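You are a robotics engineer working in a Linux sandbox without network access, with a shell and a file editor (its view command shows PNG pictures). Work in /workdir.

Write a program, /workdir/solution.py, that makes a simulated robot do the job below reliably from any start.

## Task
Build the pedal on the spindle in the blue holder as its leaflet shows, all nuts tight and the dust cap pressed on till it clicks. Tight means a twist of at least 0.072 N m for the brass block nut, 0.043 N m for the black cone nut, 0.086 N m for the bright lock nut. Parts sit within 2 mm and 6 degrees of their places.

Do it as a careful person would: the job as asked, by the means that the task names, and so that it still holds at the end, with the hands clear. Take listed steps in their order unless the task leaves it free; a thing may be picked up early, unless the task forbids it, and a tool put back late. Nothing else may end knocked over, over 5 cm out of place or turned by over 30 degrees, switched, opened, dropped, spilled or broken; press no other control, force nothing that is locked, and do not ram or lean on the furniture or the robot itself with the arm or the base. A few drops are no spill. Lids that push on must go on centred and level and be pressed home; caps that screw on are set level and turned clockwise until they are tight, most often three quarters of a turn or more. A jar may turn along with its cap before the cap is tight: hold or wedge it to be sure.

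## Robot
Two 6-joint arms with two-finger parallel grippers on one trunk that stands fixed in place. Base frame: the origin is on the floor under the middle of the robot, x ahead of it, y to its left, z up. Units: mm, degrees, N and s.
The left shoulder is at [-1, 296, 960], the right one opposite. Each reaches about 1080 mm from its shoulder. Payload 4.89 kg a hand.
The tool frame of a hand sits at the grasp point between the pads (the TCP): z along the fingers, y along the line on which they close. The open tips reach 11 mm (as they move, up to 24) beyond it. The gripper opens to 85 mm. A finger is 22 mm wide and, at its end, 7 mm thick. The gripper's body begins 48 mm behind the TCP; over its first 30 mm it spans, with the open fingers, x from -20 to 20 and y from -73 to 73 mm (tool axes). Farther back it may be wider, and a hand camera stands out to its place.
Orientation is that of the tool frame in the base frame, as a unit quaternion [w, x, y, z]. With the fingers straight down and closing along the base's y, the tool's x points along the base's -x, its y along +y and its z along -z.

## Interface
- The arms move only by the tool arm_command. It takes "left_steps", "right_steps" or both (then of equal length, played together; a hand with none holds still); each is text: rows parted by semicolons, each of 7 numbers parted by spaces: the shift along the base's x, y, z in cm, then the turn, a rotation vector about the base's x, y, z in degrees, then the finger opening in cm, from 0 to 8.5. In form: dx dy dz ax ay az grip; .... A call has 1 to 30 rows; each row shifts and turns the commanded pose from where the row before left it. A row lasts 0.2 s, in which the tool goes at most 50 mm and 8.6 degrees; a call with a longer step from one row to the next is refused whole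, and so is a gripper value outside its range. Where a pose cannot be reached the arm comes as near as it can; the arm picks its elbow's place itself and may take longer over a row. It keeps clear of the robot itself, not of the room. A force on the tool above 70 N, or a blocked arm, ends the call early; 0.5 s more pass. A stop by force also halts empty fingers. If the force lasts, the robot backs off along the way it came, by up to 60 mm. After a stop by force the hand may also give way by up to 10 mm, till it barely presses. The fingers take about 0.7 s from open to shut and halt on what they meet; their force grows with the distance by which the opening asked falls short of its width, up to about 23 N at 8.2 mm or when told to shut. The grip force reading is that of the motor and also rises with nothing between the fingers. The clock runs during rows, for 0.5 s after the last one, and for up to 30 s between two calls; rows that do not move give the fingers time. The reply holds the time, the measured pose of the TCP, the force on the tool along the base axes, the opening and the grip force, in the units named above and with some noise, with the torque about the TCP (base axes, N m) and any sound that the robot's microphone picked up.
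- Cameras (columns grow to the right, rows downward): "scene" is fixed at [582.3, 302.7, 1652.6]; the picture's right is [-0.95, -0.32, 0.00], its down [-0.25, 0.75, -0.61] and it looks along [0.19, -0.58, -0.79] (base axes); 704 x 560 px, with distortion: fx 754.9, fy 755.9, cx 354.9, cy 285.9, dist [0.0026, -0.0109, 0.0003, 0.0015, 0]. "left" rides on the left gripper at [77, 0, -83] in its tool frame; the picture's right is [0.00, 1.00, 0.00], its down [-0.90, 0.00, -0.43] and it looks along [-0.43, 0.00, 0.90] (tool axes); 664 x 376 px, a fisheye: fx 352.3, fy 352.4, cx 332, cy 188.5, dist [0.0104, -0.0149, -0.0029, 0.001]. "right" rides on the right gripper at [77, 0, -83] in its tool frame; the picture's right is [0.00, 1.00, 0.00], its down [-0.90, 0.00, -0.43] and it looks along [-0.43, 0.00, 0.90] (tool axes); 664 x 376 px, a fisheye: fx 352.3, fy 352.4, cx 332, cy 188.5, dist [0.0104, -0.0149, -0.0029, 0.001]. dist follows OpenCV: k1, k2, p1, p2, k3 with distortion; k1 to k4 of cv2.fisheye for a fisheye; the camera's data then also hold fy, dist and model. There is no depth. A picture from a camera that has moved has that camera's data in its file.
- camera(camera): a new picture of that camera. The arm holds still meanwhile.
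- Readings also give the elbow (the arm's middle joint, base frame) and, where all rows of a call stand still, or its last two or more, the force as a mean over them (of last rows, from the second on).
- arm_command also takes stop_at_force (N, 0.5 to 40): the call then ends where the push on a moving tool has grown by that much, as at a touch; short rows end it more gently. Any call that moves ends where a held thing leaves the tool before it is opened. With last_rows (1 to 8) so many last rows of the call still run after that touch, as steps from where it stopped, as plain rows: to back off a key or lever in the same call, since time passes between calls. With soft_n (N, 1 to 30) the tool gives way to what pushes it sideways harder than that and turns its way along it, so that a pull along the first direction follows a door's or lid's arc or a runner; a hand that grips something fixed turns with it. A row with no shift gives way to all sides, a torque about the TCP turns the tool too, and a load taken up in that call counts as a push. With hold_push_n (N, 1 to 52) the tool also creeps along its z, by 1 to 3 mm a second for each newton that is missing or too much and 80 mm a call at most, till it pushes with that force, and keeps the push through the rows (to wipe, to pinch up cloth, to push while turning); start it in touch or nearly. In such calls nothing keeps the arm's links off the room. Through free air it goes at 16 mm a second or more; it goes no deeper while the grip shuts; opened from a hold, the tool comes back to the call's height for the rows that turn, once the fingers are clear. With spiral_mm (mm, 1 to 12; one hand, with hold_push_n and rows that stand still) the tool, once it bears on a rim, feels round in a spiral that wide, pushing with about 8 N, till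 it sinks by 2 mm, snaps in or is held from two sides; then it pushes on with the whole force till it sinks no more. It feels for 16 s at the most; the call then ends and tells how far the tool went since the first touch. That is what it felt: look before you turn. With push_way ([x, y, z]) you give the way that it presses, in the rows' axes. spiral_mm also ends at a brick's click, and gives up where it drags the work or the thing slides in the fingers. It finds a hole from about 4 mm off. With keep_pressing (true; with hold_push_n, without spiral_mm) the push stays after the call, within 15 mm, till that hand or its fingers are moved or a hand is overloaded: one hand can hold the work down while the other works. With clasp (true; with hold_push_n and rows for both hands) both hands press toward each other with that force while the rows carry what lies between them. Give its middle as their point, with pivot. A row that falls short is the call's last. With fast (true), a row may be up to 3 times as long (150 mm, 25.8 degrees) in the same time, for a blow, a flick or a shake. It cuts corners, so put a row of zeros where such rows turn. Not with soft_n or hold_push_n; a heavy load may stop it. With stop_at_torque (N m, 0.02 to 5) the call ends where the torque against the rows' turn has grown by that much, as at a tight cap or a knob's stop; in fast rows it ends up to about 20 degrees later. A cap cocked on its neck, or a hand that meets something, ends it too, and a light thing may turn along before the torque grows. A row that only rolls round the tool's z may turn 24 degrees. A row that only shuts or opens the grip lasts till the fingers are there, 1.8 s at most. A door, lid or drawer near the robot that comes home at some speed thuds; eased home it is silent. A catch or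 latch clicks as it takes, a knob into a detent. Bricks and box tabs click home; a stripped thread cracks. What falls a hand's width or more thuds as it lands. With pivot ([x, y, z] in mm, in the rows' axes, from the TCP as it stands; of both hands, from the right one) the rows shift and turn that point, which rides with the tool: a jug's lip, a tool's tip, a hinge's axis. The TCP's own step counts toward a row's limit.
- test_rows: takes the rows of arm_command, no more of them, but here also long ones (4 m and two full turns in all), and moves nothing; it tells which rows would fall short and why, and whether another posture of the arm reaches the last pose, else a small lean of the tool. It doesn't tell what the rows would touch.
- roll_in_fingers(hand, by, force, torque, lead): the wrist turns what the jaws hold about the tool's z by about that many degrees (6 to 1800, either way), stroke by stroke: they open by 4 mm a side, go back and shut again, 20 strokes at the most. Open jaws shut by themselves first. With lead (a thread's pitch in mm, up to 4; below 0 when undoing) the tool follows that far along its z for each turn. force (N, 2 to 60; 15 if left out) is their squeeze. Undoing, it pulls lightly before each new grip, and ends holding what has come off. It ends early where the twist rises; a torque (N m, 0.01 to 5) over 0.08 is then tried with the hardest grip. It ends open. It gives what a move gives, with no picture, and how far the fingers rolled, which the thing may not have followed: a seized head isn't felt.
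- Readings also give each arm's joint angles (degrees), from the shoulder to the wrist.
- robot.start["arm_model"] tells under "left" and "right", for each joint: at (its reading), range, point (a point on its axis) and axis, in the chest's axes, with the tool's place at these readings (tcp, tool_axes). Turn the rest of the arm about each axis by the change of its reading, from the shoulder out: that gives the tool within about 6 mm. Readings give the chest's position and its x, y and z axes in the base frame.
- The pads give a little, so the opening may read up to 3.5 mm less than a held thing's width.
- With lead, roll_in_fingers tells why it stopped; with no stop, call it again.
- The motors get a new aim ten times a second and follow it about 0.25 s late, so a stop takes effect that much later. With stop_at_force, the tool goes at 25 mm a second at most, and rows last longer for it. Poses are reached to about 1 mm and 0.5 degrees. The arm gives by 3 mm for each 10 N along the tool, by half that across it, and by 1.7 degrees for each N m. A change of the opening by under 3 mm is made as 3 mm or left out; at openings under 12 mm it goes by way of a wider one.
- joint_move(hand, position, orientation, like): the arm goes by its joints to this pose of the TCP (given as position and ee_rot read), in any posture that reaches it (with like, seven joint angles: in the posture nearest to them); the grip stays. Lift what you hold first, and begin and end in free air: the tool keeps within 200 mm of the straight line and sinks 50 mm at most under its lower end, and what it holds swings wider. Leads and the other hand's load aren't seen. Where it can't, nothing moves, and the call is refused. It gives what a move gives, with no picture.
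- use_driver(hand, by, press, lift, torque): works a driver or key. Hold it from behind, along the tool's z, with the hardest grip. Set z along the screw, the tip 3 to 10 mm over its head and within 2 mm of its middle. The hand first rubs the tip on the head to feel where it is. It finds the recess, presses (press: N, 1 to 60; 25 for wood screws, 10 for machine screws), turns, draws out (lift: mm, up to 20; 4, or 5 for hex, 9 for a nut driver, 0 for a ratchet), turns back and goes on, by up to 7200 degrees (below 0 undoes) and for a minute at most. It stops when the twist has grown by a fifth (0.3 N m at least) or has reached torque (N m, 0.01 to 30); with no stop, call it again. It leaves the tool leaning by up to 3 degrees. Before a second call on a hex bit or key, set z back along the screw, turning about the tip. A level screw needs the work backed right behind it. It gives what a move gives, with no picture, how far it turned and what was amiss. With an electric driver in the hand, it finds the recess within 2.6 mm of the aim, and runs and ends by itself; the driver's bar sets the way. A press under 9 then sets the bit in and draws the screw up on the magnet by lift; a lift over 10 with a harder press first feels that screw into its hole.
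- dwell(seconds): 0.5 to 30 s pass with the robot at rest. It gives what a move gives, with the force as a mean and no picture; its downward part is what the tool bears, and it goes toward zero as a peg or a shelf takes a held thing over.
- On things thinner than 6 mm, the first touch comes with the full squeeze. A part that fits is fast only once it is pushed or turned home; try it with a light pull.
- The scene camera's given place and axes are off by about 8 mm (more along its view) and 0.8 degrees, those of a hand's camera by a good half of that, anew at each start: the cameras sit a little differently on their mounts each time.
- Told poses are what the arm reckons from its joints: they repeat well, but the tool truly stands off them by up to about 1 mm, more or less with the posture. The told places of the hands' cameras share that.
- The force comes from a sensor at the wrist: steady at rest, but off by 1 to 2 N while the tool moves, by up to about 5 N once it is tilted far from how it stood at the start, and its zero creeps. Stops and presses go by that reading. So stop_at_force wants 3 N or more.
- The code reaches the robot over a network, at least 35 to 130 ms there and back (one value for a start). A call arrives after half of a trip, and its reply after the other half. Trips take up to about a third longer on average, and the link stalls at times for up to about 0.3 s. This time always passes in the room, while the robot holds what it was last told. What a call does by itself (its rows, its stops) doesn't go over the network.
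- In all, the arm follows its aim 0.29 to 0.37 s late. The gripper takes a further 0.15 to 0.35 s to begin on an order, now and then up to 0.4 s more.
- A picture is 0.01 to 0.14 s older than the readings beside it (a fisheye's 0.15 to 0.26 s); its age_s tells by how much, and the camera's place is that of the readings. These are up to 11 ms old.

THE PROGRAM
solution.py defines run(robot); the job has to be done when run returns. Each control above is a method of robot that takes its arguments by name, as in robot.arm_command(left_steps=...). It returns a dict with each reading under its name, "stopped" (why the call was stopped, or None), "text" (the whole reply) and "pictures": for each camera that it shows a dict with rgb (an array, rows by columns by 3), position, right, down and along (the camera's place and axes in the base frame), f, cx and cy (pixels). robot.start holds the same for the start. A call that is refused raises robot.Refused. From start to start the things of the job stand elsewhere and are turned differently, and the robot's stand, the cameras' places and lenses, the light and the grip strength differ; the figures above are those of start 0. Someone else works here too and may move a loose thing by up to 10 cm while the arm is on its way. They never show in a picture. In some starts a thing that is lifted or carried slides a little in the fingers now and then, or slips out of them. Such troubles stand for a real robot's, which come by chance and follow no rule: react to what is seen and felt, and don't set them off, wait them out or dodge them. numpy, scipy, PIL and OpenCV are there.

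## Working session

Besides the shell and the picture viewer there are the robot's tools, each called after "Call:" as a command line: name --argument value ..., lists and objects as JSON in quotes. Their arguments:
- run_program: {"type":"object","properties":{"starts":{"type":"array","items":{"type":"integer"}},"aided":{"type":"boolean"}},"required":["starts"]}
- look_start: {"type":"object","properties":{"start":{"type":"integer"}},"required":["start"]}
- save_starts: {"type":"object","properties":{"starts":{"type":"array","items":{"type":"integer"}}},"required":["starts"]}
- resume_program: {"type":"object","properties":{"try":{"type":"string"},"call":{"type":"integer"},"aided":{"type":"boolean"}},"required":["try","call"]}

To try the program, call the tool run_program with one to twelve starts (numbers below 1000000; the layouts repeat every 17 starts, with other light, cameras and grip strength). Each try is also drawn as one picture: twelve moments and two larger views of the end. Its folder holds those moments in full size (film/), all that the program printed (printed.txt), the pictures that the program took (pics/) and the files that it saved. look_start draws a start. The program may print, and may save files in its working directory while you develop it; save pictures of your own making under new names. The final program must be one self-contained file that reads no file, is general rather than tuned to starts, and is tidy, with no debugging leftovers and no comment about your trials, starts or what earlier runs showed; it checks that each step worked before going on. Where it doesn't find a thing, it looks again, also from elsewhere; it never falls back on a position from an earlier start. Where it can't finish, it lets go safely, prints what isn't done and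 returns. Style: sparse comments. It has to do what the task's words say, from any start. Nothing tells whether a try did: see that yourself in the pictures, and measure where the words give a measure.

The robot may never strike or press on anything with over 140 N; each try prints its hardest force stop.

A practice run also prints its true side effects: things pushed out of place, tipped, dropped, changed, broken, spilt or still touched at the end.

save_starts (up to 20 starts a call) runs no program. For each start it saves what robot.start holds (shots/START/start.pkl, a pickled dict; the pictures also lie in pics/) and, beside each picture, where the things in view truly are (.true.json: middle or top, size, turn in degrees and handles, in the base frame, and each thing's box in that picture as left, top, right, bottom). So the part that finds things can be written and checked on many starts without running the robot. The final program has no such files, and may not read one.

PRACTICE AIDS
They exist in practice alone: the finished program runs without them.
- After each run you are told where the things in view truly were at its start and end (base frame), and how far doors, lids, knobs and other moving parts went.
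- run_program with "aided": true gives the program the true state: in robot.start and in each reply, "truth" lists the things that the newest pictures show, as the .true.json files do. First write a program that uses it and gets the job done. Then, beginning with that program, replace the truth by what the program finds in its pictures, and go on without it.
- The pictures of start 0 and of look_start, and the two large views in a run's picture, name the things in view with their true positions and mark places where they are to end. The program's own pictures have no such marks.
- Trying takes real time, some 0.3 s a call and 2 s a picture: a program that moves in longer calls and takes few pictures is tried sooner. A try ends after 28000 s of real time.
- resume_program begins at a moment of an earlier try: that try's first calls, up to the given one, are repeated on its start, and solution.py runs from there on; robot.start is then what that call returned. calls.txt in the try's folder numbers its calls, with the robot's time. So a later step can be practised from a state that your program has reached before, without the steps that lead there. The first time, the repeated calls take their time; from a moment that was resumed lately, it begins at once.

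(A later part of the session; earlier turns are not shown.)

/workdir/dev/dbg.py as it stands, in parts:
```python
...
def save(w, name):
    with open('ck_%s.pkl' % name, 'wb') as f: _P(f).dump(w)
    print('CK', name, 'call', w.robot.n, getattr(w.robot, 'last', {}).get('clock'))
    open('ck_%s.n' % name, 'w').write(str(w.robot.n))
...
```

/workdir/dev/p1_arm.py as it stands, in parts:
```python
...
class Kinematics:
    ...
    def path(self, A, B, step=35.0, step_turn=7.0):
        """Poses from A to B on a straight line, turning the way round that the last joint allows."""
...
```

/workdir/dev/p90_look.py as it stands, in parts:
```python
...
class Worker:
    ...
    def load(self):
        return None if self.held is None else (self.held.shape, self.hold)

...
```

View /tmp/h114.png

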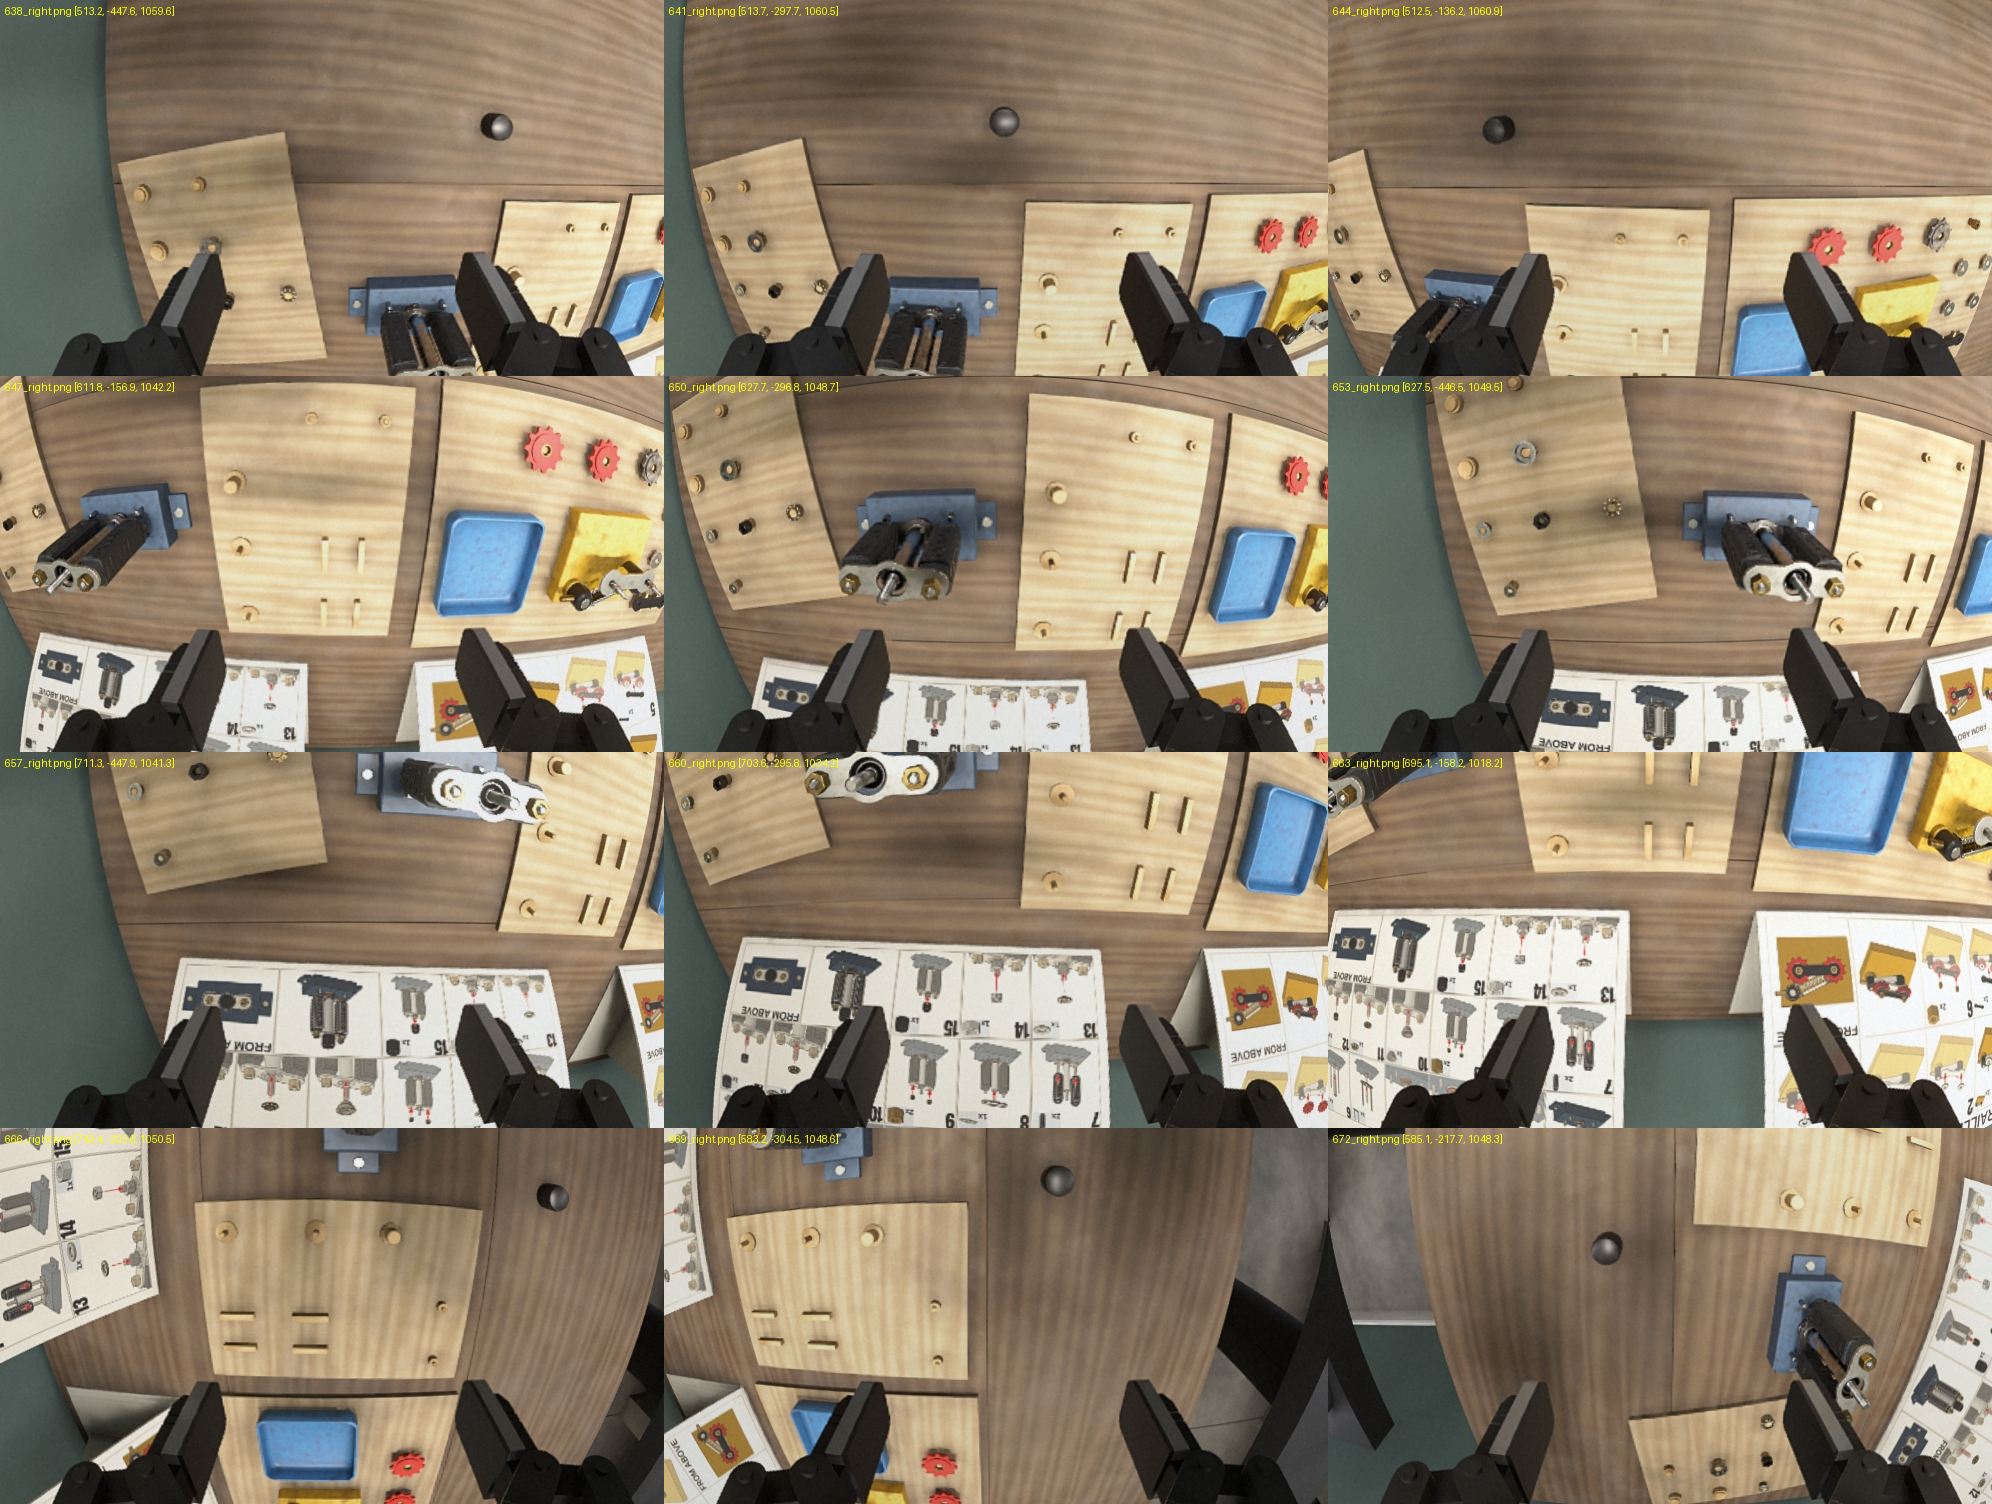

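```bash
cd /workdir; sed -n 1425,1900p solution.py
```

```text
                guesses = [T for match, T, score in sorted(found, key=lambda f: -f[0] - f[2])
                           if match + score > 0.55 - 0.12 * attempt and not world.taken(part, T)][:3 + attempt]
            for part.T, least in [(T, 0.34 - 0.03 * attempt) for T in guesses + [last]] + [(part.home, 0.45)] * (attempt == 0):
                if part.T is not None and self.inspect(part, least):
                    return
        part.T, part.sightings = None, []
        raise Lost('the %s was not found' % part.name)
# ---------------------------------------------------------------- taking hold

# Width between the pads, height of the hold on the part, and how far a pad reaches below that height.
RING_HOLDS = {SEAL: (22, 2, 4), CAGE: (16.4, 1.8, 4), LOWER_CUP: (22, 0.9, 4), UPPER_CUP: (22, 10.1, 4),
              WASHER: (15.8, 1, 4), BRASS_NUT: (11, 5.5, 4.8), CONE_NUT: (13, 6.5, 4.8), LOCK_NUT: (12, 4.5, 4.2)}
SQUASHED = 0.75  # how little the soft seal may hold the fingers back
PINCH_LEANS = (0, -10, 10, -22, 22, -35, 35, -48, 48, -60, 60, -72, 72)


class Grasp:
    """A way to hold a part: the tool's pose G in the part's frame. A shallow one is made by feeling for the ground."""

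    def __init__(self, G, width, cost, shallow=False):
        self.G, self.width, self.cost, self.shallow = G, width, cost, shallow
        self.pitch = np.degrees(np.arctan2(-G[2, 0], -G[2, 2]))


def level_grasp(width, height, depth, yaw, lean, cost=0.0, shallow=False):
    """A hold on an upright part at height, with the pads' lowest corner depth below that."""
    slant = np.radians(abs(lean))
    inset = min(depth / (2 * np.sin(slant) + 1e-6), 11)
    back = min((depth - inset * np.sin(slant)) / np.cos(slant), 25)
    G = pose(height * Z, hand_rot(yaw, lean)) @ pose([np.sign(lean) * (inset - 11), 0, back - pad_tip(width)])
    return Grasp(G, width, cost, shallow)


@functools.cache
def upright_grasps(shape):
    if shape in RING_HOLDS:
        width, height, depth = RING_HOLDS[shape]
        leans = ((-35, 0), (-28, 2), (-43, 2), (-52, 5), (-18, 6), (0, 8), (-62, 9), (-70, 10))
        yaws = range(0, 360, 60 if shape in NUTS else 15)
        reach = min(depth, height - 0.9) if shape in NUTS else depth
        found = [level_grasp(width, height, reach, yaw, lean, cost) for yaw in yaws for lean, cost in leans]
        if shape in NUTS:
            found += [level_grasp(width, height - 1.5, depth + 1.2, yaw, lean, cost - 0.5) for yaw in yaws for lean, cost in leans]
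        elif shape is not UPPER_CUP:
            found += [level_grasp(width, 1.8, 0.8, yaw, lean, 12 - lean / 6, True) for yaw in yaws for lean in (0, -10, -18, -26, -38)]
        return found
    leans = (0, -15, 15, -30, 30, -45, -60)
    if shape is PLATE:
        return ([level_grasp(27.8, 1.3, 4.2, yaw, lean, abs(lean + 30) / 10) for yaw in (0, 180) for lean in leans[:6]]
                + [level_grasp(27.8, 2, 1, yaw, lean, 10 + abs(lean) / 6, True) for yaw in (0, 180) for lean in (0, -12, 12, -30)])
    sides, heights, depth = {
        BARREL: ([(16, yaw) for yaw in range(0, 360, 15)], (72, 50), 14),
        CAP: ([(25.8, yaw) for yaw in range(0, 360, 15)], (14, 11), 9),
        FRAME: ([(57.6, 90), (57.6, 270)], (70, 60, 45, 30), 9),
        BLOCK: ([(24.6, 0), (21.6, 90), (24.6, 180), (21.6, 270)], (58, 66, 41), 12)}[shape]
    return [level_grasp(width, height, depth, yaw, lean, abs(lean + 10 * (shape is BARREL)) / 10 + abs(height - heights[0]) / 15)
            for (width, yaw), height, lean in itertools.product(sides, heights, leans)]


def pinch_lines(shape):
    """Where a part can be pinched: the width there, the point between the pads, the line's direction and a cost."""
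    def across(width, heights, yaws=range(0, 180, 15), cost=0.0, at=0 * X):
        return [(width, at + z * Z, rz(yaw) @ Y, cost + number / 2) for number, z in enumerate(heights) for yaw in yaws]

    ends = [(shape.size[2], shape.middle, Z, 1.5)]
    if shape in NUTS:
        flats, heights = RING_HOLDS[shape][0], (shape.middle[2], shape.size[2] - 1.5)
        return across(flats, heights, (0, 60, 120)) + across(flats * 1.15, heights, (30, 90, 150), 1) + ends
    if shape in (LOWER_CUP, UPPER_CUP):
        return ends + [line for width, z, cost in ((22, 0.9, 0), (18.8, 5, 0.5), (11.8, 9.8, 1))
                       for line in across(width, [z if shape is LOWER_CUP else 11 - z], cost=cost)]
    if shape is FRAME:
        return (across(57.6, (60, 45, 70, 33, 24), [90]) + [(2.6, np.array([x, y, 3.7]), Z, 3) for x, y in ((0, 12), (0, -12), (16, 6), (-16, 6), (16, -6), (-16, -6))]
                + [line for x in (-BOLT, BOLT) for line in across(5.6, (30, 50, 70), (0, 90), 5, x * X)])
    if shape is PLATE:
        return across(27.8, [2], [0]) + across(72, [2], [90], 3) + across(20, [2], [0], 2, BOLT * X) + across(20, [2], [0], 2, -BOLT * X)
    if shape is BLOCK:
        return ends + [line for width, yaw in ((24.6, 0), (21.6, 90)) for edge in (0, 6, -6)
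                       for line in across(width, (58, 68, 41, 25, 13), [yaw], abs(edge) / 2, rz(yaw) @ X * edge)]
    heights = {BARREL: (70, 55, 40, 25, 10), CAP: (15, 10, 5)}.get(shape, [max(shape.middle[2], 1.6)])
    return across(shape.size[0], heights) + ends


def pinches(shape, T, floor):
    """Grasps for a part in any pose T, with the pads as deep as the floor under it allows."""
    found, back, rim = [], inv(T), place(T, shape.rim)
    for width, point, line, cost in pinch_lines(shape):
        point, line, tip = place(T, point), T[:3, :3] @ line, pad_tip(width)
        ledges = (abs((rim - point) @ line) > width / 2 + 1) & (rim[:, 2] < point[2]) & (norm(np.cross(rim - point, line)) < 12)
        ground = rim[ledges, 2].max(initial=floor)
        for y, lean in itertools.product((line, -line), PINCH_LEANS) if abs(line[2]) < 0.5 else ():
            R = hand_rot(bearing(y) - 90, lean)
            R = swing(R[:, 1], y) @ R
            for aside in (0, -5, 5, -8.5, 8.5):
                most = (point[2] - ground - 1 - 11 * abs(R[2, 0]) - aside * R[2, 0] - abs(y[2]) * (width / 2 + 7)) / -R[2, 2]
                for depth in [min(most, 9)] * int(most > 0.5) + [2.5] * int(most > 5):
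                    G = back @ pose(point, R) @ pose([-aside, 0, depth - tip])
                    q = place(inv(G), shape.rim)
                    if not ((abs(q[:, 0]) < 12) & (q[:, 2] < tip + 0.5) & (abs(q[:, 1]) > width / 2 + 1)).any():
                        found.append(Grasp(G, width, cost + 4 / (depth + 0.5) + aside ** 2 / 30 + abs(lean) / 40, most < 2 and ground == floor))
    return found


def tilt_of(shape, down):
    tilt = angle_between(down, -Z)
    return np.minimum(tilt, 180 - tilt) if shape in REVERSIBLE else tilt


@functools.cache
def release_poses():
    return np.array([pose(R=hand_rot(0, lean)) for lean in range(-72, 73)])


def release(shape, hold, width):
    """How best to put a held part down so that it ends up upright: cost, its pose when let go and once settled."""
    hands, boxes = release_poses(), hand_boxes(width + 7)
    poses = hands @ hold
    downs = -poses[:, 2, :3]
    rests = shape.settled(downs)
    lowest = lambda T, P: (T[:, 2, :3] @ P.T).min(1) + T[:, 2, 3]
    part, pads, body = lowest(poses, shape.rim), lowest(hands, corners(boxes[:2])), lowest(hands, corners(boxes[2:]))
    drop, topple, tilt = np.maximum(part - pads, 0), angle_between(downs, rests), tilt_of(shape, rests)
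    unsure = ndimage.maximum_filter1d(tilt, 21) - ndimage.minimum_filter1d(tilt, 21) > 20
    cost = tilt / 6 + topple / 15 + drop / 2.5 + abs(np.arange(-72, 73)) / 60
    cost[(body < np.minimum(part, pads) + 2) | (topple > 45) | (drop > 10)] = np.inf
    cost[((tilt < 45) & ((topple > 2) | (drop > 2)) if max(shape.size) > 75 else unsure)] = np.inf
    k = np.argmin(cost)
    there = shifted(poses[k], -place(poses[k], shape.middle) * [1, 1, 0] - min(part[k], pads[k]) * Z)
    return cost[k], there, resting(shape, swing(poses[k, :3, :3] @ rests[k], -Z) @ poses[k, :3, :3])


def stretch(T, way, length, step=6.0):
    return np.array([shifted(T, way * d) for d in np.linspace(0, length, int(np.ceil(length / step)) + 1)])


def hand_yaw(T):
    return bearing(np.cross(T[:3, 1], Z))


class Handler(Worker):
    def way_in(self, part, grasp, others):
        """How to come at a part with a grasp, clear of the other things' points: (cost, opening, way out), or None."""
        world, T = self.world, part.T @ grasp.G
        if T[2, 2] > -0.28 or abs(T[2, 1]) > 0.5 or world.clearance(T, grasp.width + 4, others) < 0.3 or world.room(T) < 0:
            return None
        everything = np.vstack([others, place(part.T, part.shape.skin).astype(np.float32)])
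        for gap, extra in ((5, 0), (3, 1), (2, 3)):
            opening = min(grasp.width + 2 * gap, 85)
            for way in (Z, -T[:3, 2]):
                path = stretch(T, way, 45)
                least = world.clearance(path, opening, everything, floor=0.8)
                if least >= 0.8:
                    out = stretch(shifted(T, 4 * Z), way, 56)
                    if min(world.room(path).min(), world.room(out).min()) >= 0 and world.clearance(out, grasp.width, others, floor=0.8) >= 0.8:
                        return extra + max(0, 2.5 - least) + max(0, 20 - world.room(T)) / 10 + 5 * abs(T[2, 1]), opening, way
        return None

    def choose(self, part, options, onward):
        """Of the options (cost, the part's pose, grasp), the best that can take the part and for which onward has a plan."""
        best, known, start = None, {}, part.T
        others = self.world.points([part])
        others = others[norm(others - part.middle) < 340]
        options = [(cost + 12 * sum(abs(miss.pitch - grasp.pitch) < 9 for miss in part.misses), T, grasp) for cost, T, grasp in options]
        for cost, part.T, grasp in sorted(options, key=lambda option: option[0]):
            if cost == np.inf or best and cost + min(plan[0] for plan in known.values() if plan) >= best[0]:
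                break
            key = tuple((rz(-hand_yaw(grasp.G) * (part.shape in ROUND + NUTS)) @ grasp.G[:3]).round(1).flat)
            way = self.way_in(part, grasp, others) if known.get(key, True) else None
            if way and key not in known:
                known[key] = onward(inv(grasp.G), grasp.width)
            if way and known[key]:
                cost += way[0] + known[key][0] + abs(wrap(hand_yaw(part.T @ grasp.G) - 90)) / 120
                if best is None or cost < best[0]:
                    best = cost, part.T, grasp, way[1], way[2]
        part.T = best[1] if best else start
        return best and best[2:]

    def way_to_use(self, part, onward):
        """A grasp with which a part can go straight to its place."""
        shape = part.shape
        if part.T[2, 2] > 0.99:
            return self.choose(part, [(grasp.cost, part.T, grasp) for grasp in upright_grasps(shape)], onward)
        ends = [part.T, part.T @ end_for_end(shape)][:(shape in TALL) * (1 + (shape in REVERSIBLE))]
        return self.choose(part, [(grasp.cost + abs(grasp.pitch) / 10, T, grasp) for T in ends for grasp in pinches(shape, T, self.floor_under(part))
                                  if abs(grasp.G[2, 1]) < 0.01 and -73 < grasp.pitch < 33 and grasp.width > 10], onward)

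    def way_to_shift(self, part):
        """A grasp with which a part can be put on the free table, as nearly upright as may be."""
        grasps = pinches(part.shape, part.T, self.floor_under(part)) + upright_grasps(part.shape) * int(part.T[2, 2] > 0.99)
        options = [(grasp.cost + release(part.shape, inv(grasp.G), grasp.width)[0], part.T, grasp) for grasp in grasps]
        return self.choose(part, options, lambda hold, width: self.way_to_rest(part, hold, width))

    def way_to_drag(self, part):
        """How to draw a hemmed-in part into the open with the shut fingertips on its top: the hand's pose, way in and shift."""
        world, skin, P = self.world, place(part.T, part.shape.skin), self.world.points([part])
        P = P[norm(P - part.middle) < 340]
        low, high = skin[:, 2].min(), skin[:, 2].max()
        obstacles, ways = cKDTree(P[P[:, 2] > low + 1]), []
        for heading in range(0, 360, 30) if high - low < 30 else ():
            way = world.site[:3, :3] @ rz(heading) @ X
            gaps = [obstacles.query(skin + d * way)[0].min() for d in range(0, 41, 4)]
            if min(gaps) > min(gaps[0], 2) - 0.7 and gaps[-1] > gaps[0]:
                ways.append((gaps[-1], way))
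        for _, way in sorted(ways, key=lambda found: -found[0]):
            tops = skin[skin[:, 2] > high - 0.8]
            tops = [T[:3, 3] for T in distinct(map(pose, tops[np.argsort(norm(tops - part.middle - 2 * way))]), 0 * Z, 2.5, 12)]
            for top, lean, yaw in itertools.product(tops, (0, -25, 25, -42, 42, -52, -61), (0, 30, -30, 60, -60, 90, -90, 180)):
                T = pose(top, hand_rot(bearing(way) + yaw + 180 * (lean > 0), lean)) @ pose([-11 * np.sign(lean), 0, -pad_tip(0)])
                for back in (Z, -T[:3, 2]):
                    path = np.concatenate([stretch(T, back, 40), stretch(T, way, 40), stretch(shifted(T, 40 * way), Z, 30)])
                    if world.room(path).min() >= 0 and world.clearance(path, 0, P, floor=0.8) >= 0.8:
                        return T, back, 40 * way
        return None

    def drag(self, part, T, way, shift):
        arm, part.doubtful = self.arm, True
        arm.fingers(0)
        self.travel(shifted(T, 40 * way))
        self.close_in(shifted(T, 3 * Z), way, 37)
        touched = arm.shift(-6 * Z, step=0.8, stop_at_force=3)
        if touched and abs(arm.p[2] - T[2, 3]) < 2.5:
            arm.shift(shift, step=3, hold_push_n=4, push_way=[0, 0, -1])
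            part.T = shifted(part.T, shift)
            part.T = shifted(part.T, Z * (self.floor_under(part) - place(part.T, part.shape.rim)[:, 2].min()))
            way = Z
        arm.shift(30 * way, step=10)

    def floor_under(self, part):
        return self.world.support(place(part.T, part.shape.rim)).min()

    def close_in(self, T, way, distance, force=6):
        """Comes to T against way from distance away, in shorter and shorter legs that trim the sideways error."""
        for left in [d for d in (9, 2.5) if d < distance - 2] + [0]:
            if self.arm.line(shifted(T, way * left), step=5 if left > 5 else 1.3, stop_at_force=force):
                return False
        return True

    def grips(self):
        return self.arm.width > self.arm.grip + (SQUASHED if self.held.shape is SEAL else 2.5)

    def check_grip(self):
        if not self.grips():
            raise Slipped('the %s has left the fingers' % self.held.name)

    def pick(self, part, grasp, opening, way):
        arm, shape = self.arm, part.shape
        checked, part.doubtful = part.checked, True
        arm.fingers(opening)
        self.travel(shifted(part.T @ grasp.G, way * 45))
        view = self.look()
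        T, score = fit(shape, part.T, [view], upright_freedom(1.5, 0, 2 * (shape not in ROUND)), fineness(shape))
        if score > 0.3 and norm(T[:3, 3] - part.T[:3, 3]) < (2 if checked else 4):
            part.T = T
        elif not checked or score < 0.2:
            raise Failed('the %s is not seen where it was' % part.name)
        goal = part.T @ grasp.G
        if not self.close_in(goal, way, 45) and norm(arm.p - goal[:3, 3]) > 2:
            arm.shift(30 * way, step=10)
            raise Failed('the hand met something on its way to the ' + part.name)
        if grasp.shallow:
            arm.fingers(grasp.width + 4)
            arm.shift(-3 * Z, step=0.5, stop_at_force=3)
        self.hold = inv(arm.T) @ part.T
        arm.fingers(max(grasp.width - 9, 0))
        arm.feel()
        if not (arm.grip + SQUASHED if shape is SEAL else grasp.width - 2.6) <= arm.width <= grasp.width + 2.6:
            part.misses.append(grasp)
            arm.fingers(opening)
            arm.shift(45 * way, step=10)
            raise Failed('the fingers did not get the ' + part.name)
        point = place(grasp.G, [0, 0, pad_tip(grasp.width)])
        R = swing(self.hold[:3, :3] @ grasp.G[:3, 1], Y) @ self.hold[:3, :3]
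        self.hold = pose(place(self.hold, point) * [1, 0, 1] - R @ point, R)
        self.held, self.grasp, part.sightings, part.misses = part, grasp, [], []
        if arm.shift(4 * Z + 6 * way, step=3, stop_at_force=20) or arm.shift(50 * way, step=12):
            self.check_grip()
            raise Failed('the %s is caught' % part.name)
        self.check_grip()

    def measure_hold(self, view):
        """Finds how the held part lies between the fingers, which may have let it slide."""
        self.check_grip()
        shape, side = self.held.shape, view.tool[:3, 1]
        P, ahead = view.tool @ self.hold, unit(np.cross(side, Z))
        long = shape in TALL + (PLATE,)
        near = freedom([0.6 * side, 1.2 * ahead] + [0.8 * Z] * (shape is BLOCK), [1.2 * side] * long + [Z] * (shape is PLATE))
        wide = freedom([0.6 * side, 3 * ahead] + [3 * Z] * (shape in TALL), [5 * side] + [4 * Z] * (shape is PLATE))
        Q, score = fit(shape, P, [view], near, fineness(shape))
        slid, slid_score = fit(shape, P, [view], wide, fineness(shape), rounds=3, tries=60)
        sunk = (place(P, shape.middle) - place(slid, shape.middle))[2]
        margin = 0.1 if shape is not FRAME else 0.05 if sunk < 1.2 else 0
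        if slid_score > max(score + margin, 0.4):
            Q = slid
        elif long and score < 0.3:
            guesses = [view.tool @ pose(R=turn(a * Y)) @ inv(view.tool) @ shifted(P, -d * Z)
                       for a in range(-60, 61, 10) for d in range(-10, 31, 10)]
            swung, _ = max((fit(shape, T, [view], wide, 3.5, rounds=1, tries=12) for T in guesses), key=lambda found: found[1])
            swung, score = fit(shape, swung, [view], wide / 2, fineness(shape))
            if score > 0.42:
                self.hold = inv(view.tool) @ swung
                raise Failed('the %s has shifted in the fingers' % self.held.name)
        self.hold = inv(view.tool) @ Q
        return Q

    def let_go(self, T):
        self.arm.fingers(self.grasp.width + 7)
        self.held.T, self.held = T, None

    def way_to_rest(self, part, hold, width):
        """Where on the free table a part held so can be put down: (cost, its poses when let go and once settled), or None."""
        world = self.world
        cost, there, rest = release(part.shape, hold, width)
        hand, P = there @ inv(hold), world.points([part])
        upright = tilt_of(part.shape, -rest[2, :3]) < 20
        heading = 90 - hand_yaw(hand) if upright else 90 - bearing(rest[:, 2])
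        for number, spot in enumerate(world.free_spots(part) if cost < np.inf else ()):
            for yaw in heading + np.array([0, -90, 180, 90] if upright else [0, 45, -45, 90, 180, -90]):
                at = pose(spot, rz(yaw))
                T = shifted(at @ hand, Z)
                if world.room(stretch(T, Z, 60)).min() > 10 and world.clearance(stretch(T, -T[:3, 2], 40), width + 7, P, floor=0.5) >= 0.5:
                    return number / 10, at @ there, at @ rest
        return None

    def set_down(self):
        """Puts the held part on a free spot, upright if it can, where it can be taken afresh."""
        arm, part, meant = self.arm, self.held, inv(self.grasp.G)
        slide = self.grasp.G @ self.hold
        slid = norm(turn_of(slide[:3, :3])) > 3 or norm(place(slide, part.shape.middle) - part.shape.middle) > 3
        plan = self.way_to_rest(part, self.hold if slid else meant, self.grasp.width)
        if plan is None:
            raise Failed('there is no spot to put the %s down' % part.name)
        self.travel(shifted(plan[1], 28 * Z) @ inv(self.hold))
        self.measure_hold(self.look())
        arm.line(shifted(plan[1], 14 * Z) @ inv(self.hold), step=4, stop_at_force=3)
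        arm.line(shifted(plan[1], -9 * Z) @ inv(self.hold), step=1.2, stop_at_force=3)
        self.check_grip()
        if (arm.T @ self.hold)[2, 3] > plan[1][2, 3] + 10 and len(self.world.bad_spots) < 3:
            self.world.bad_spots.append(place(plan[1], part.shape.middle))
            raise Failed('the %s did not get down to the table' % part.name)
        self.let_go(plan[2])
        arm.shift(-40 * arm.T[:3, 2], step=10)
        part.doubtful = True

    def fetch(self, part, onward=None):
        """Takes a part with a hold for which onward has a plan, after putting it right on the table if need be.

        Without onward it only gets the part to stand upright."""
        for _ in range(7):
            if self.held:
                self.set_down()
            part.checked = part.T is None or part.doubtful
            if part.checked:
                self.locate(part)
            if onward is None and part.T[2, 2] > 0.97:
                return None
            plan = onward and self.way_to_use(part, onward)
            if plan:
                return self.pick(part, *plan)
            plan = self.way_to_shift(part)
            if plan:
                self.pick(part, *plan)
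                continue
            plan = onward and self.way_to_drag(part)
            if not plan:
                part.doubtful = True
                break
            self.drag(part, *plan)
        raise Failed('the %s cannot be reached' % part.name)

    def withdraw(self):
        """After a mishap: takes note of a lost part and raises the hand clear of the work."""
        arm, world = self.arm, self.world
        arm.feel()
        if self.held and not self.grips():
            self.held.T, self.held = None, None
        lowest = arm.p[2] - 25 if self.held is None else place(arm.T @ self.hold, self.held.shape.skin)[:, 2].min()
        rise = world.table + SPINDLE_TOP + 12 - lowest
        if rise > 0:
            path = stretch(arm.T, Z, rise)
            ways = [T for T, room in zip(path, np.minimum.accumulate(world.room(path))) if room > -5] or [arm.T]
            if arm.line(ways[-1], step=5, stop_at_force=15) and not self.held:
                arm.shift(-30 * arm.T[:3, 2], step=5, stop_at_force=15)
        if self.held and not self.grips():
            self.held.T, self.held = None, None


# ---------------------------------------------------------------- building

class Step:
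    """A part's place: its height over the holder's underside, or on a bolt (0 for both) over the frame's."""

    def __init__(self, name, height, bolt=None, probe=None, twist=None):
        self.name, self.height, self.bolt, self.twist = name, height, bolt, twist
        self.probe = probe  # finger opening and height at which the fingertips meet the seated ring


PITCH, THREAD, PLATE_HEIGHT = 1.0, 6.0, 86.9
STEPS = [Step('dust seal', 29.4), Step('ball cage', 33.2, probe=(12.2, 36.8)),
         Step('lower cup', 33.3, probe=(15.5, 39.4)), Step('frame', 33.6), Step('barrel', 39.6),
         Step('tread block', 5, bolt=1), Step('tread block', 5, bolt=-1), Step('end plate', PLATE_HEIGHT, bolt=0),
         Step('brass nut', 89.6, bolt=1, twist=0.072), Step('brass nut', 89.6, bolt=-1, twist=0.072),
         Step('upper cup', 114.8, probe=(15.5, 125.8)), Step('ball cage', 121.4, probe=(12.2, 125.8)),
         Step('cone nut', 126.2, twist=0.043), Step('washer', 135.2, probe=(12.2, 137.3)),
         Step('lock nut', 137.1, twist=0.086), Step('dust cap', 126)]
SEARCH = [0.8 * ring * (rz(360 * k / count) @ X) for ring, count in ((1, 6), (2, 10), (3, 14)) for k in range(count)]


class Builder(Handler):
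    def part(self, name, fitted=False):
        return next(p for p in self.world.parts if p.name == name and p.fitted == fitted)

    def pedal(self, skip=()):
        return [(p.shape, p.T) for p in self.world.parts if p.fitted and p not in skip] + [(SPINDLE, self.world.holder)]

    def target(self, step):
        """Where a step's part comes to rest on its rod, and the rod's tip: its shape, pose and height."""
        if step.bolt is None:
            base, tip = self.world.holder, SPINDLE_TIP
        elif step.twist:
            base, tip = self.part('end plate', True).T @ pose(-PLATE_HEIGHT * Z), BOLT_TIPS[step.bolt]
        else:
            base, tip = self.part('frame', True).T, BOLT_TIPS[step.bolt]
        seat = base @ pose([BOLT * (step.bolt or 0), 0, step.height + THREAD * bool(step.twist)])
        return seat, tip, base, base[2, 3] + tip.bounds[1, 2]

    def way_down(self, part, hold, width, seat, top):
        """How to bring a held part down a rod from height top: (cost, the part's pose at its seat, drop left), or None."""
        world, options = self.world, []
        P = world.points([part])
        P = P[norm(P - seat[:3, 3]) < 330]
        above = world.table + SPINDLE_TOP + 10 - seat[2, 3]
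        for spin in range(0, 360, 15) if part.shape in ROUND + NUTS else (0, 180):
            T = seat @ pose(R=rz(spin)) @ inv(hold)
            room = world.room(np.array([T, shifted(T, Z * (above + 10)), self.sighting(T, above), shifted(T, -40 * T[:3, 2])])).min()
            if room >= 0:
                options.append((abs(wrap(hand_yaw(T) - 90)) / 90 + max(0, 20 - room) / 10, spin, T))
        most = 0 if part.shape in NUTS + (CAP,) else min(70 if part.shape is SEAL else 13, max(top - seat[2, 3] - 3, 0))
        best = None
        for cost, spin, T in sorted(options, key=lambda option: option[0]):
            if best and cost > best[0]:
                break
            drop = np.inf
            for rise in np.r_[np.arange(above, 13, -6), 13, 11, 9:-1:-1]:
                if min(world.clearance(shifted(T, Z * rise), w, P) for w in (width, width + 7)) < 1:
                    break
                drop = rise
            if drop <= most and (best is None or cost + drop / 4 < best[0]):
                if world.clearance(stretch(shifted(T, Z * drop), -T[:3, 2], 40), width + 7, P, floor=1) >= 1:
                    best = cost + drop / 4, pose(R=rz(spin)), drop
        return best

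    @staticmethod
    def sighting(T, rise, aside=28):
        """The hand above T and to one side, so that its camera sees the rod beside the held part."""
        return shifted(T, rise * Z + aside * unit(np.cross(T[:3, 1], Z)))

    def sight(self, step, spin):
        """Looks at the held part and the rod's tip in one picture; returns the part's seat as seen from there."""
        world, shape, looks = self.world, self.held.shape, 0
        for aside in (28, 42, -30, 56, -44, 20):
            seat, tip, base, _ = self.target(step)
            T = self.sighting(seat @ spin @ inv(self.hold), world.table + SPINDLE_TOP + 10 - seat[2, 3], aside)
            around = place(inv(T @ self.hold) @ base, rings(3.5, [0]) + tip.solids[0].bounds.mean(0))
            hidden = shape.hides(around, place(inv(self.hold), self.mount[:3, 3])).any() and shape is not PLATE
            if (hidden and (looks or aside != 20)) or not self.route(T):
                continue
            self.travel(T)
            view, looks = self.look(), looks + 1
            held = [(shape, self.measure_hold(view))]
            if shape is BRASS_NUT:
                plate = self.part('end plate', True)
                T, score = fit(PLATE, plate.T, [view], upright_freedom(1, 0, 2.5), 1.1, others=held + self.pedal([plate]))
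                plate.T = T if score > 0.5 else plate.T
                seat, tip, base, _ = self.target(step)
            ways = upright_freedom(0.9 if looks == 1 else 1.3, 0, 1.0 * (shape is PLATE))
            T, score = fit(tip, base, [view], ways, 0.5, rounds=1, others=held + self.pedal())
```

```bash
cd /workdir; python - <<'E'
from PIL import Image, ImageDraw
import glob, json, os
fs=sorted(glob.glob('runs/075_start114/pics/*.png'),key=lambda f:int(os.path.basename(f).split('_')[0]))
fs=[f for f in fs if not os.path.basename(f).startswith('000')]
calls=[l.split() for l in open('runs/075_start114/calls.txt') if 'camera' in l]
print(len(fs),len(calls))
sel=[(f,c) for f,c in zip(fs,calls) if 1075<=float(c[1])<=1215]
print([(os.path.basename(f),c[0],c[1]) for f,c in sel])
sel=sel[:12]
o=Image.new('RGB',(3*664,4*376))
for k,(f,c) in enumerate(sel):
    i=Image.open(f).convert('RGB'); j=json.load(open(f[:-4]+'.json'))
    ImageDraw.Draw(i).text((5,5),f'call {c[0]} {c[1]} s '+str(j.get('position')),fill=(255,0,0))
    o.paste(i,((k%3)*664,(k//3)*376))
o.save('/tmp/h114b.png')
E
```

```text
264 264
[('695_right.png', '641', '1078.8'), ('698_right.png', '644', '1084.6'), ('701_right.png', '647', '1088.4'), ('706_right.png', '652', '1101.8'), ('716_right.png', '662', '1120.1'), ('734_right.png', '679', '1144.6'), ('744_right.png', '689', '1158.3'), ('749_right.png', '694', '1167.0'), ('755_right.png', '700', '1179.0'), ('759_right.png', '704', '1189.8'), ('763_right.png', '707', '1198.0'), ('767_right.png', '711', '1206.2'), ('770_right.png', '714', '1209.3'), ('773_right.png', '717', '1212.5')]
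```

View /tmp/h114b.png

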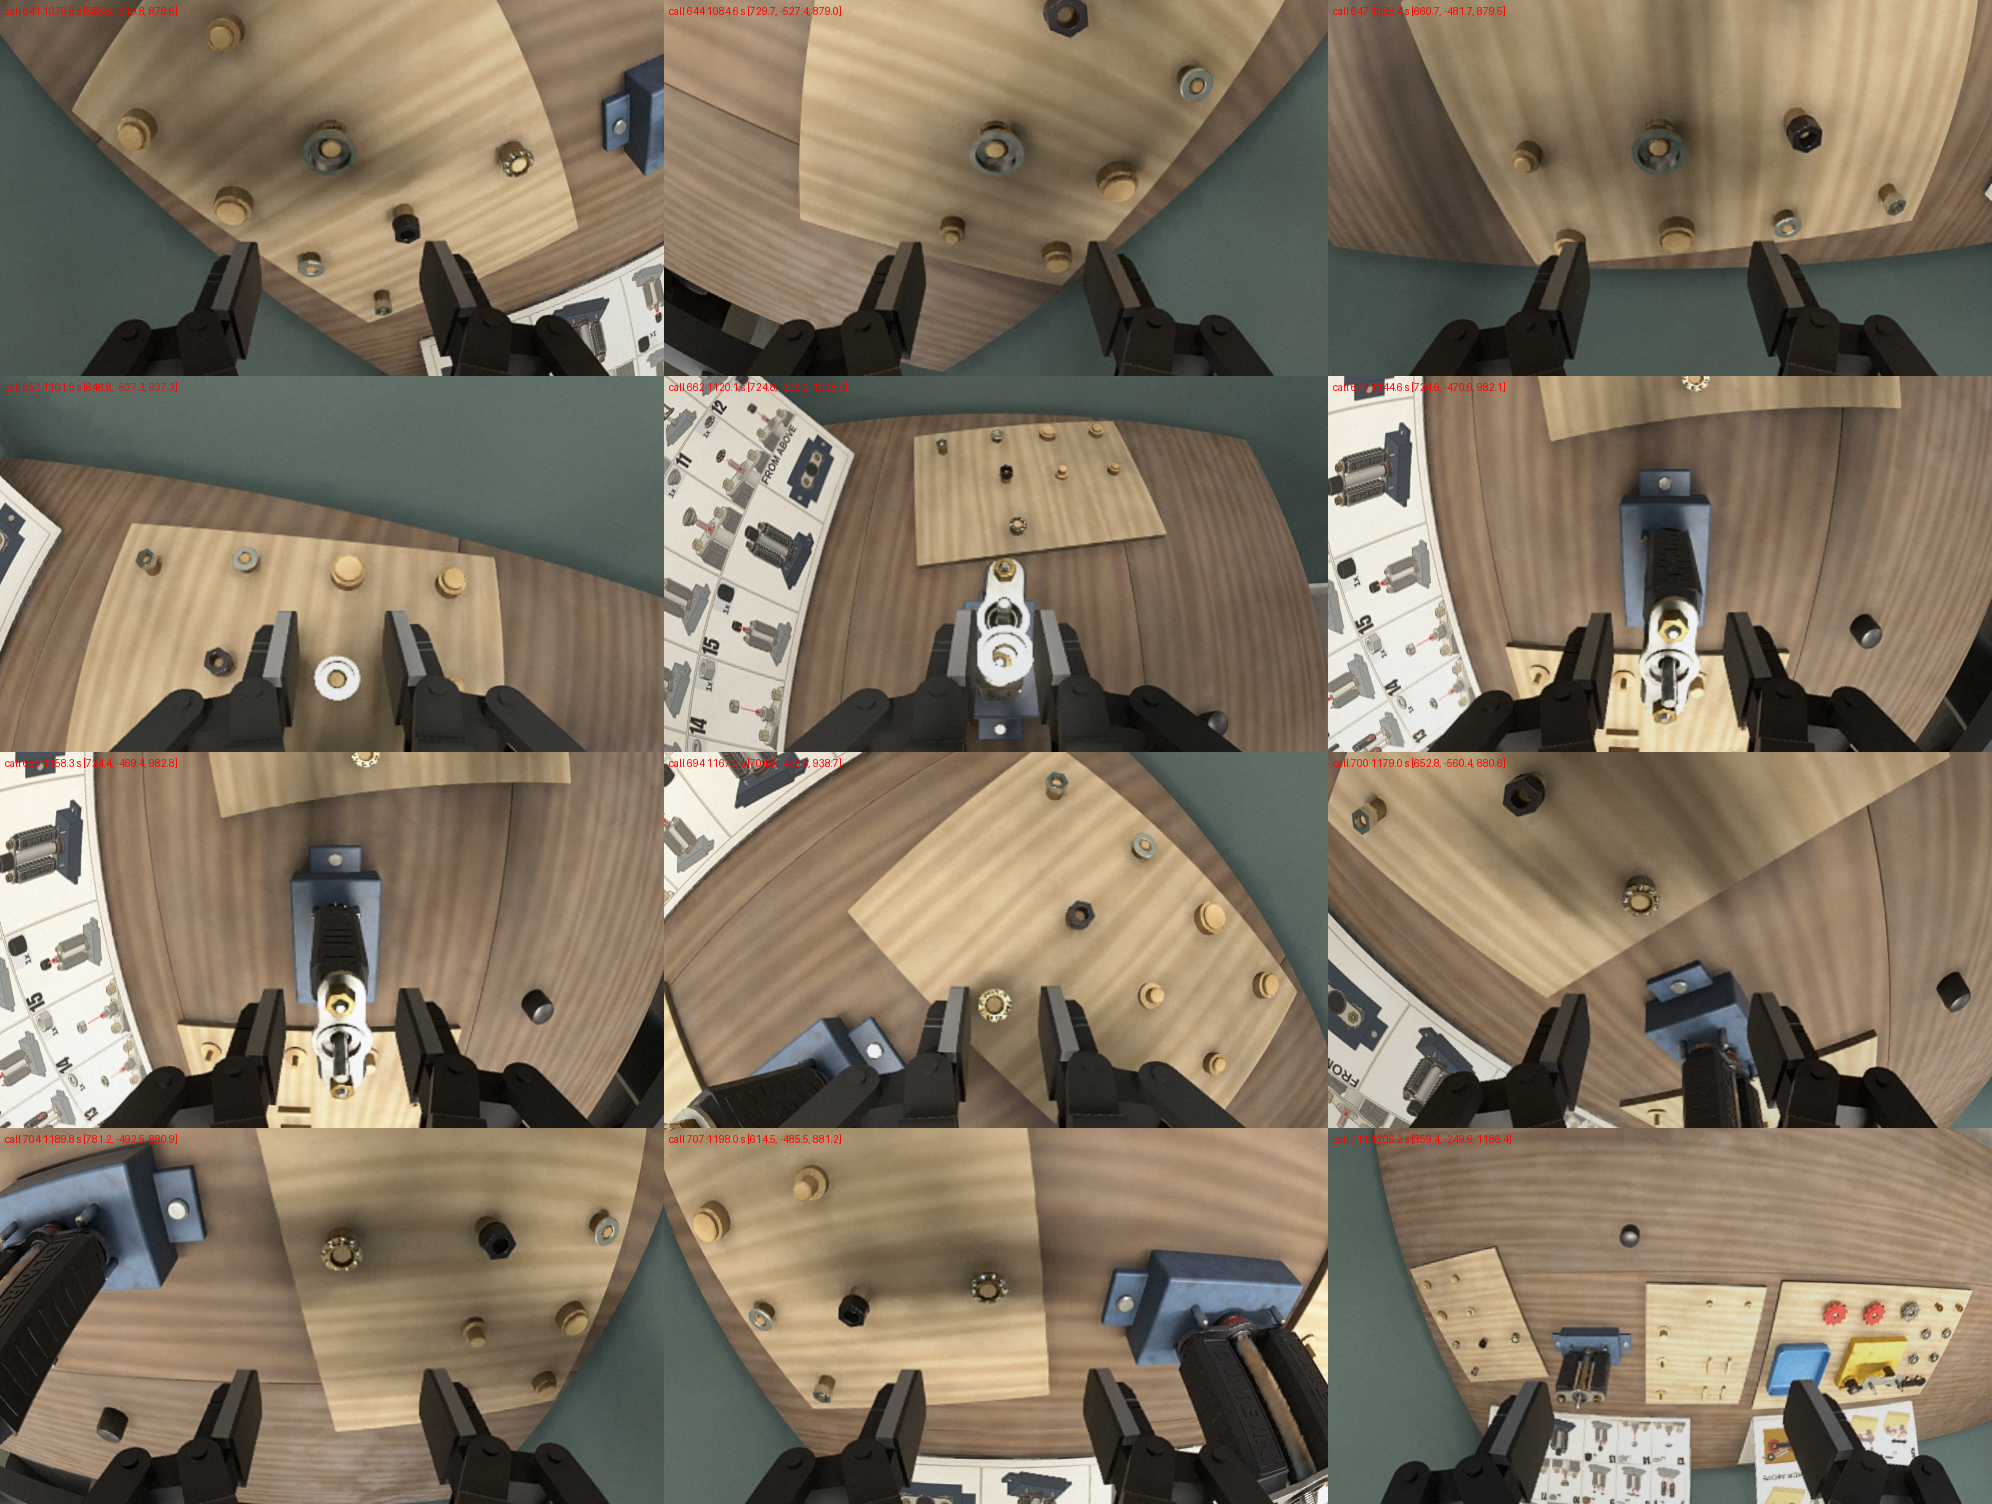

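```bash
cd /workdir; python - <<'E'
from PIL import Image, ImageDraw
import glob, json, os
fs=sorted(glob.glob('runs/075_start114/pics/*.png'),key=lambda f:int(os.path.basename(f).split('_')[0]))
fs=[f for f in fs if not os.path.basename(f).startswith('000')]
calls=[l.split() for l in open('runs/075_start114/calls.txt') if 'camera' in l]
a=[(f,c) for f,c in zip(fs,calls) if 100<=float(c[1])<=300]
print([(os.path.basename(f),c[0],c[1]) for f,c in a])
a=[(f,c) for f,c in zip(fs,calls) if 925<=float(c[1])<=975]
b=[(f,c) for f,c in zip(fs,calls) if 1270<=float(c[1])<=1345]
print([(os.path.basename(f),c[0],c[1]) for f,c in a+b])
sel=a[-4:]+b[1:9]
o=Image.new('RGB',(3*664,4*376))
for k,(f,c) in enumerate(sel):
    i=Image.open(f).convert('RGB'); j=json.load(open(f[:-4]+'.json'))
    ImageDraw.Draw(i).text((5,5),f'call {c[0]} {c[1]} s '+str(j.get('position')),fill=(255,0,0))
    o.paste(i,((k%3)*664,(k//3)*376))
o.save('/tmp/h114c.png')
E
awk '$2>925 && $2<966' runs/075_start114/calls.txt | tr '\n' ';'; echo;  awk '$2>1290 && $2<1340' runs/075_start114/calls.txt | tr '\n' ';'
```

```text
[('097_right.png', '81', '125.4'), ('110_right.png', '91', '146.9'), ('123_right.png', '102', '169.4'), ('126_right.png', '105', '173.6'), ('142_right.png', '119', '202.8'), ('146_right.png', '122', '206.9'), ('152_right.png', '127', '219.5'), ('163_right.png', '137', '238.4'), ('183_right.png', '155', '272.9'), ('195_right.png', '165', '293.4')]
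[('596_right.png', '545', '939.7'), ('609_right.png', '558', '964.5'), ('613_right.png', '561', '970.3'), ('616_right.png', '564', '974.1'), ('825_right.png', '768', '1271.9'), ('828_right.png', '771', '1275.4'), ('831_right.png', '774', '1278.6'), ('834_right.png', '777', '1283.3'), ('837_right.png', '780', '1288.1'), ('841_right.png', '784', '1297.6'), ('844_right.png', '787', '1303.5'), ('847_right.png', '790', '1307.3'), ('851_right.png', '794', '1313.5'), ('867_right.png', '809', '1340.4'), ('870_right.png', '812', '1343.5')]
535 926.1 s arm_command;536 927.0 s arm_command;537 927.9 s arm_command;538 928.8 s arm_command;539 929.7 s arm_command;540 931.0 s arm_command;541 932.4 s arm_command;542 935.4 s arm_command;543 938.6 s arm_command;544 939.6 s arm_command;545 939.7 s camera;546 942.0 s arm_command;547 943.9 s arm_command;548 945.0 s arm_command;549 947.6 s arm_command;550 948.7 s arm_command;551 950.2 s arm_command;552 951.9 s arm_command;553 953.0 s arm_command;554 957.3 s arm_command;555 958.8 s arm_command;556 963.5 s arm_command;557 964.5 s arm_command;558 964.5 s camera;
781 1291.0 s arm_command;782 1296.7 s arm_command;783 1297.6 s arm_command;784 1297.6 s camera;785 1302.5 s arm_command;786 1303.4 s arm_command;787 1303.5 s camera;788 1306.3 s arm_command;789 1307.2 s arm_command;790 1307.3 s camera;791 1309.8 s arm_command;792 1312.5 s arm_command;793 1313.4 s arm_command;794 1313.5 s camera;795 1315.8 s arm_command;796 1317.5 s arm_command;797 1318.8 s arm_command;798 1320.1 s arm_command;799 1322.2 s arm_command;800 1323.7 s arm_command;801 1324.8 s arm_command;802 1326.3 s arm_command;803 1327.9 s arm_command;804 1329.0 s arm_command;805 1333.5 s arm_command;806 1335.2 s arm_command;807 1339.4 s arm_command;
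```

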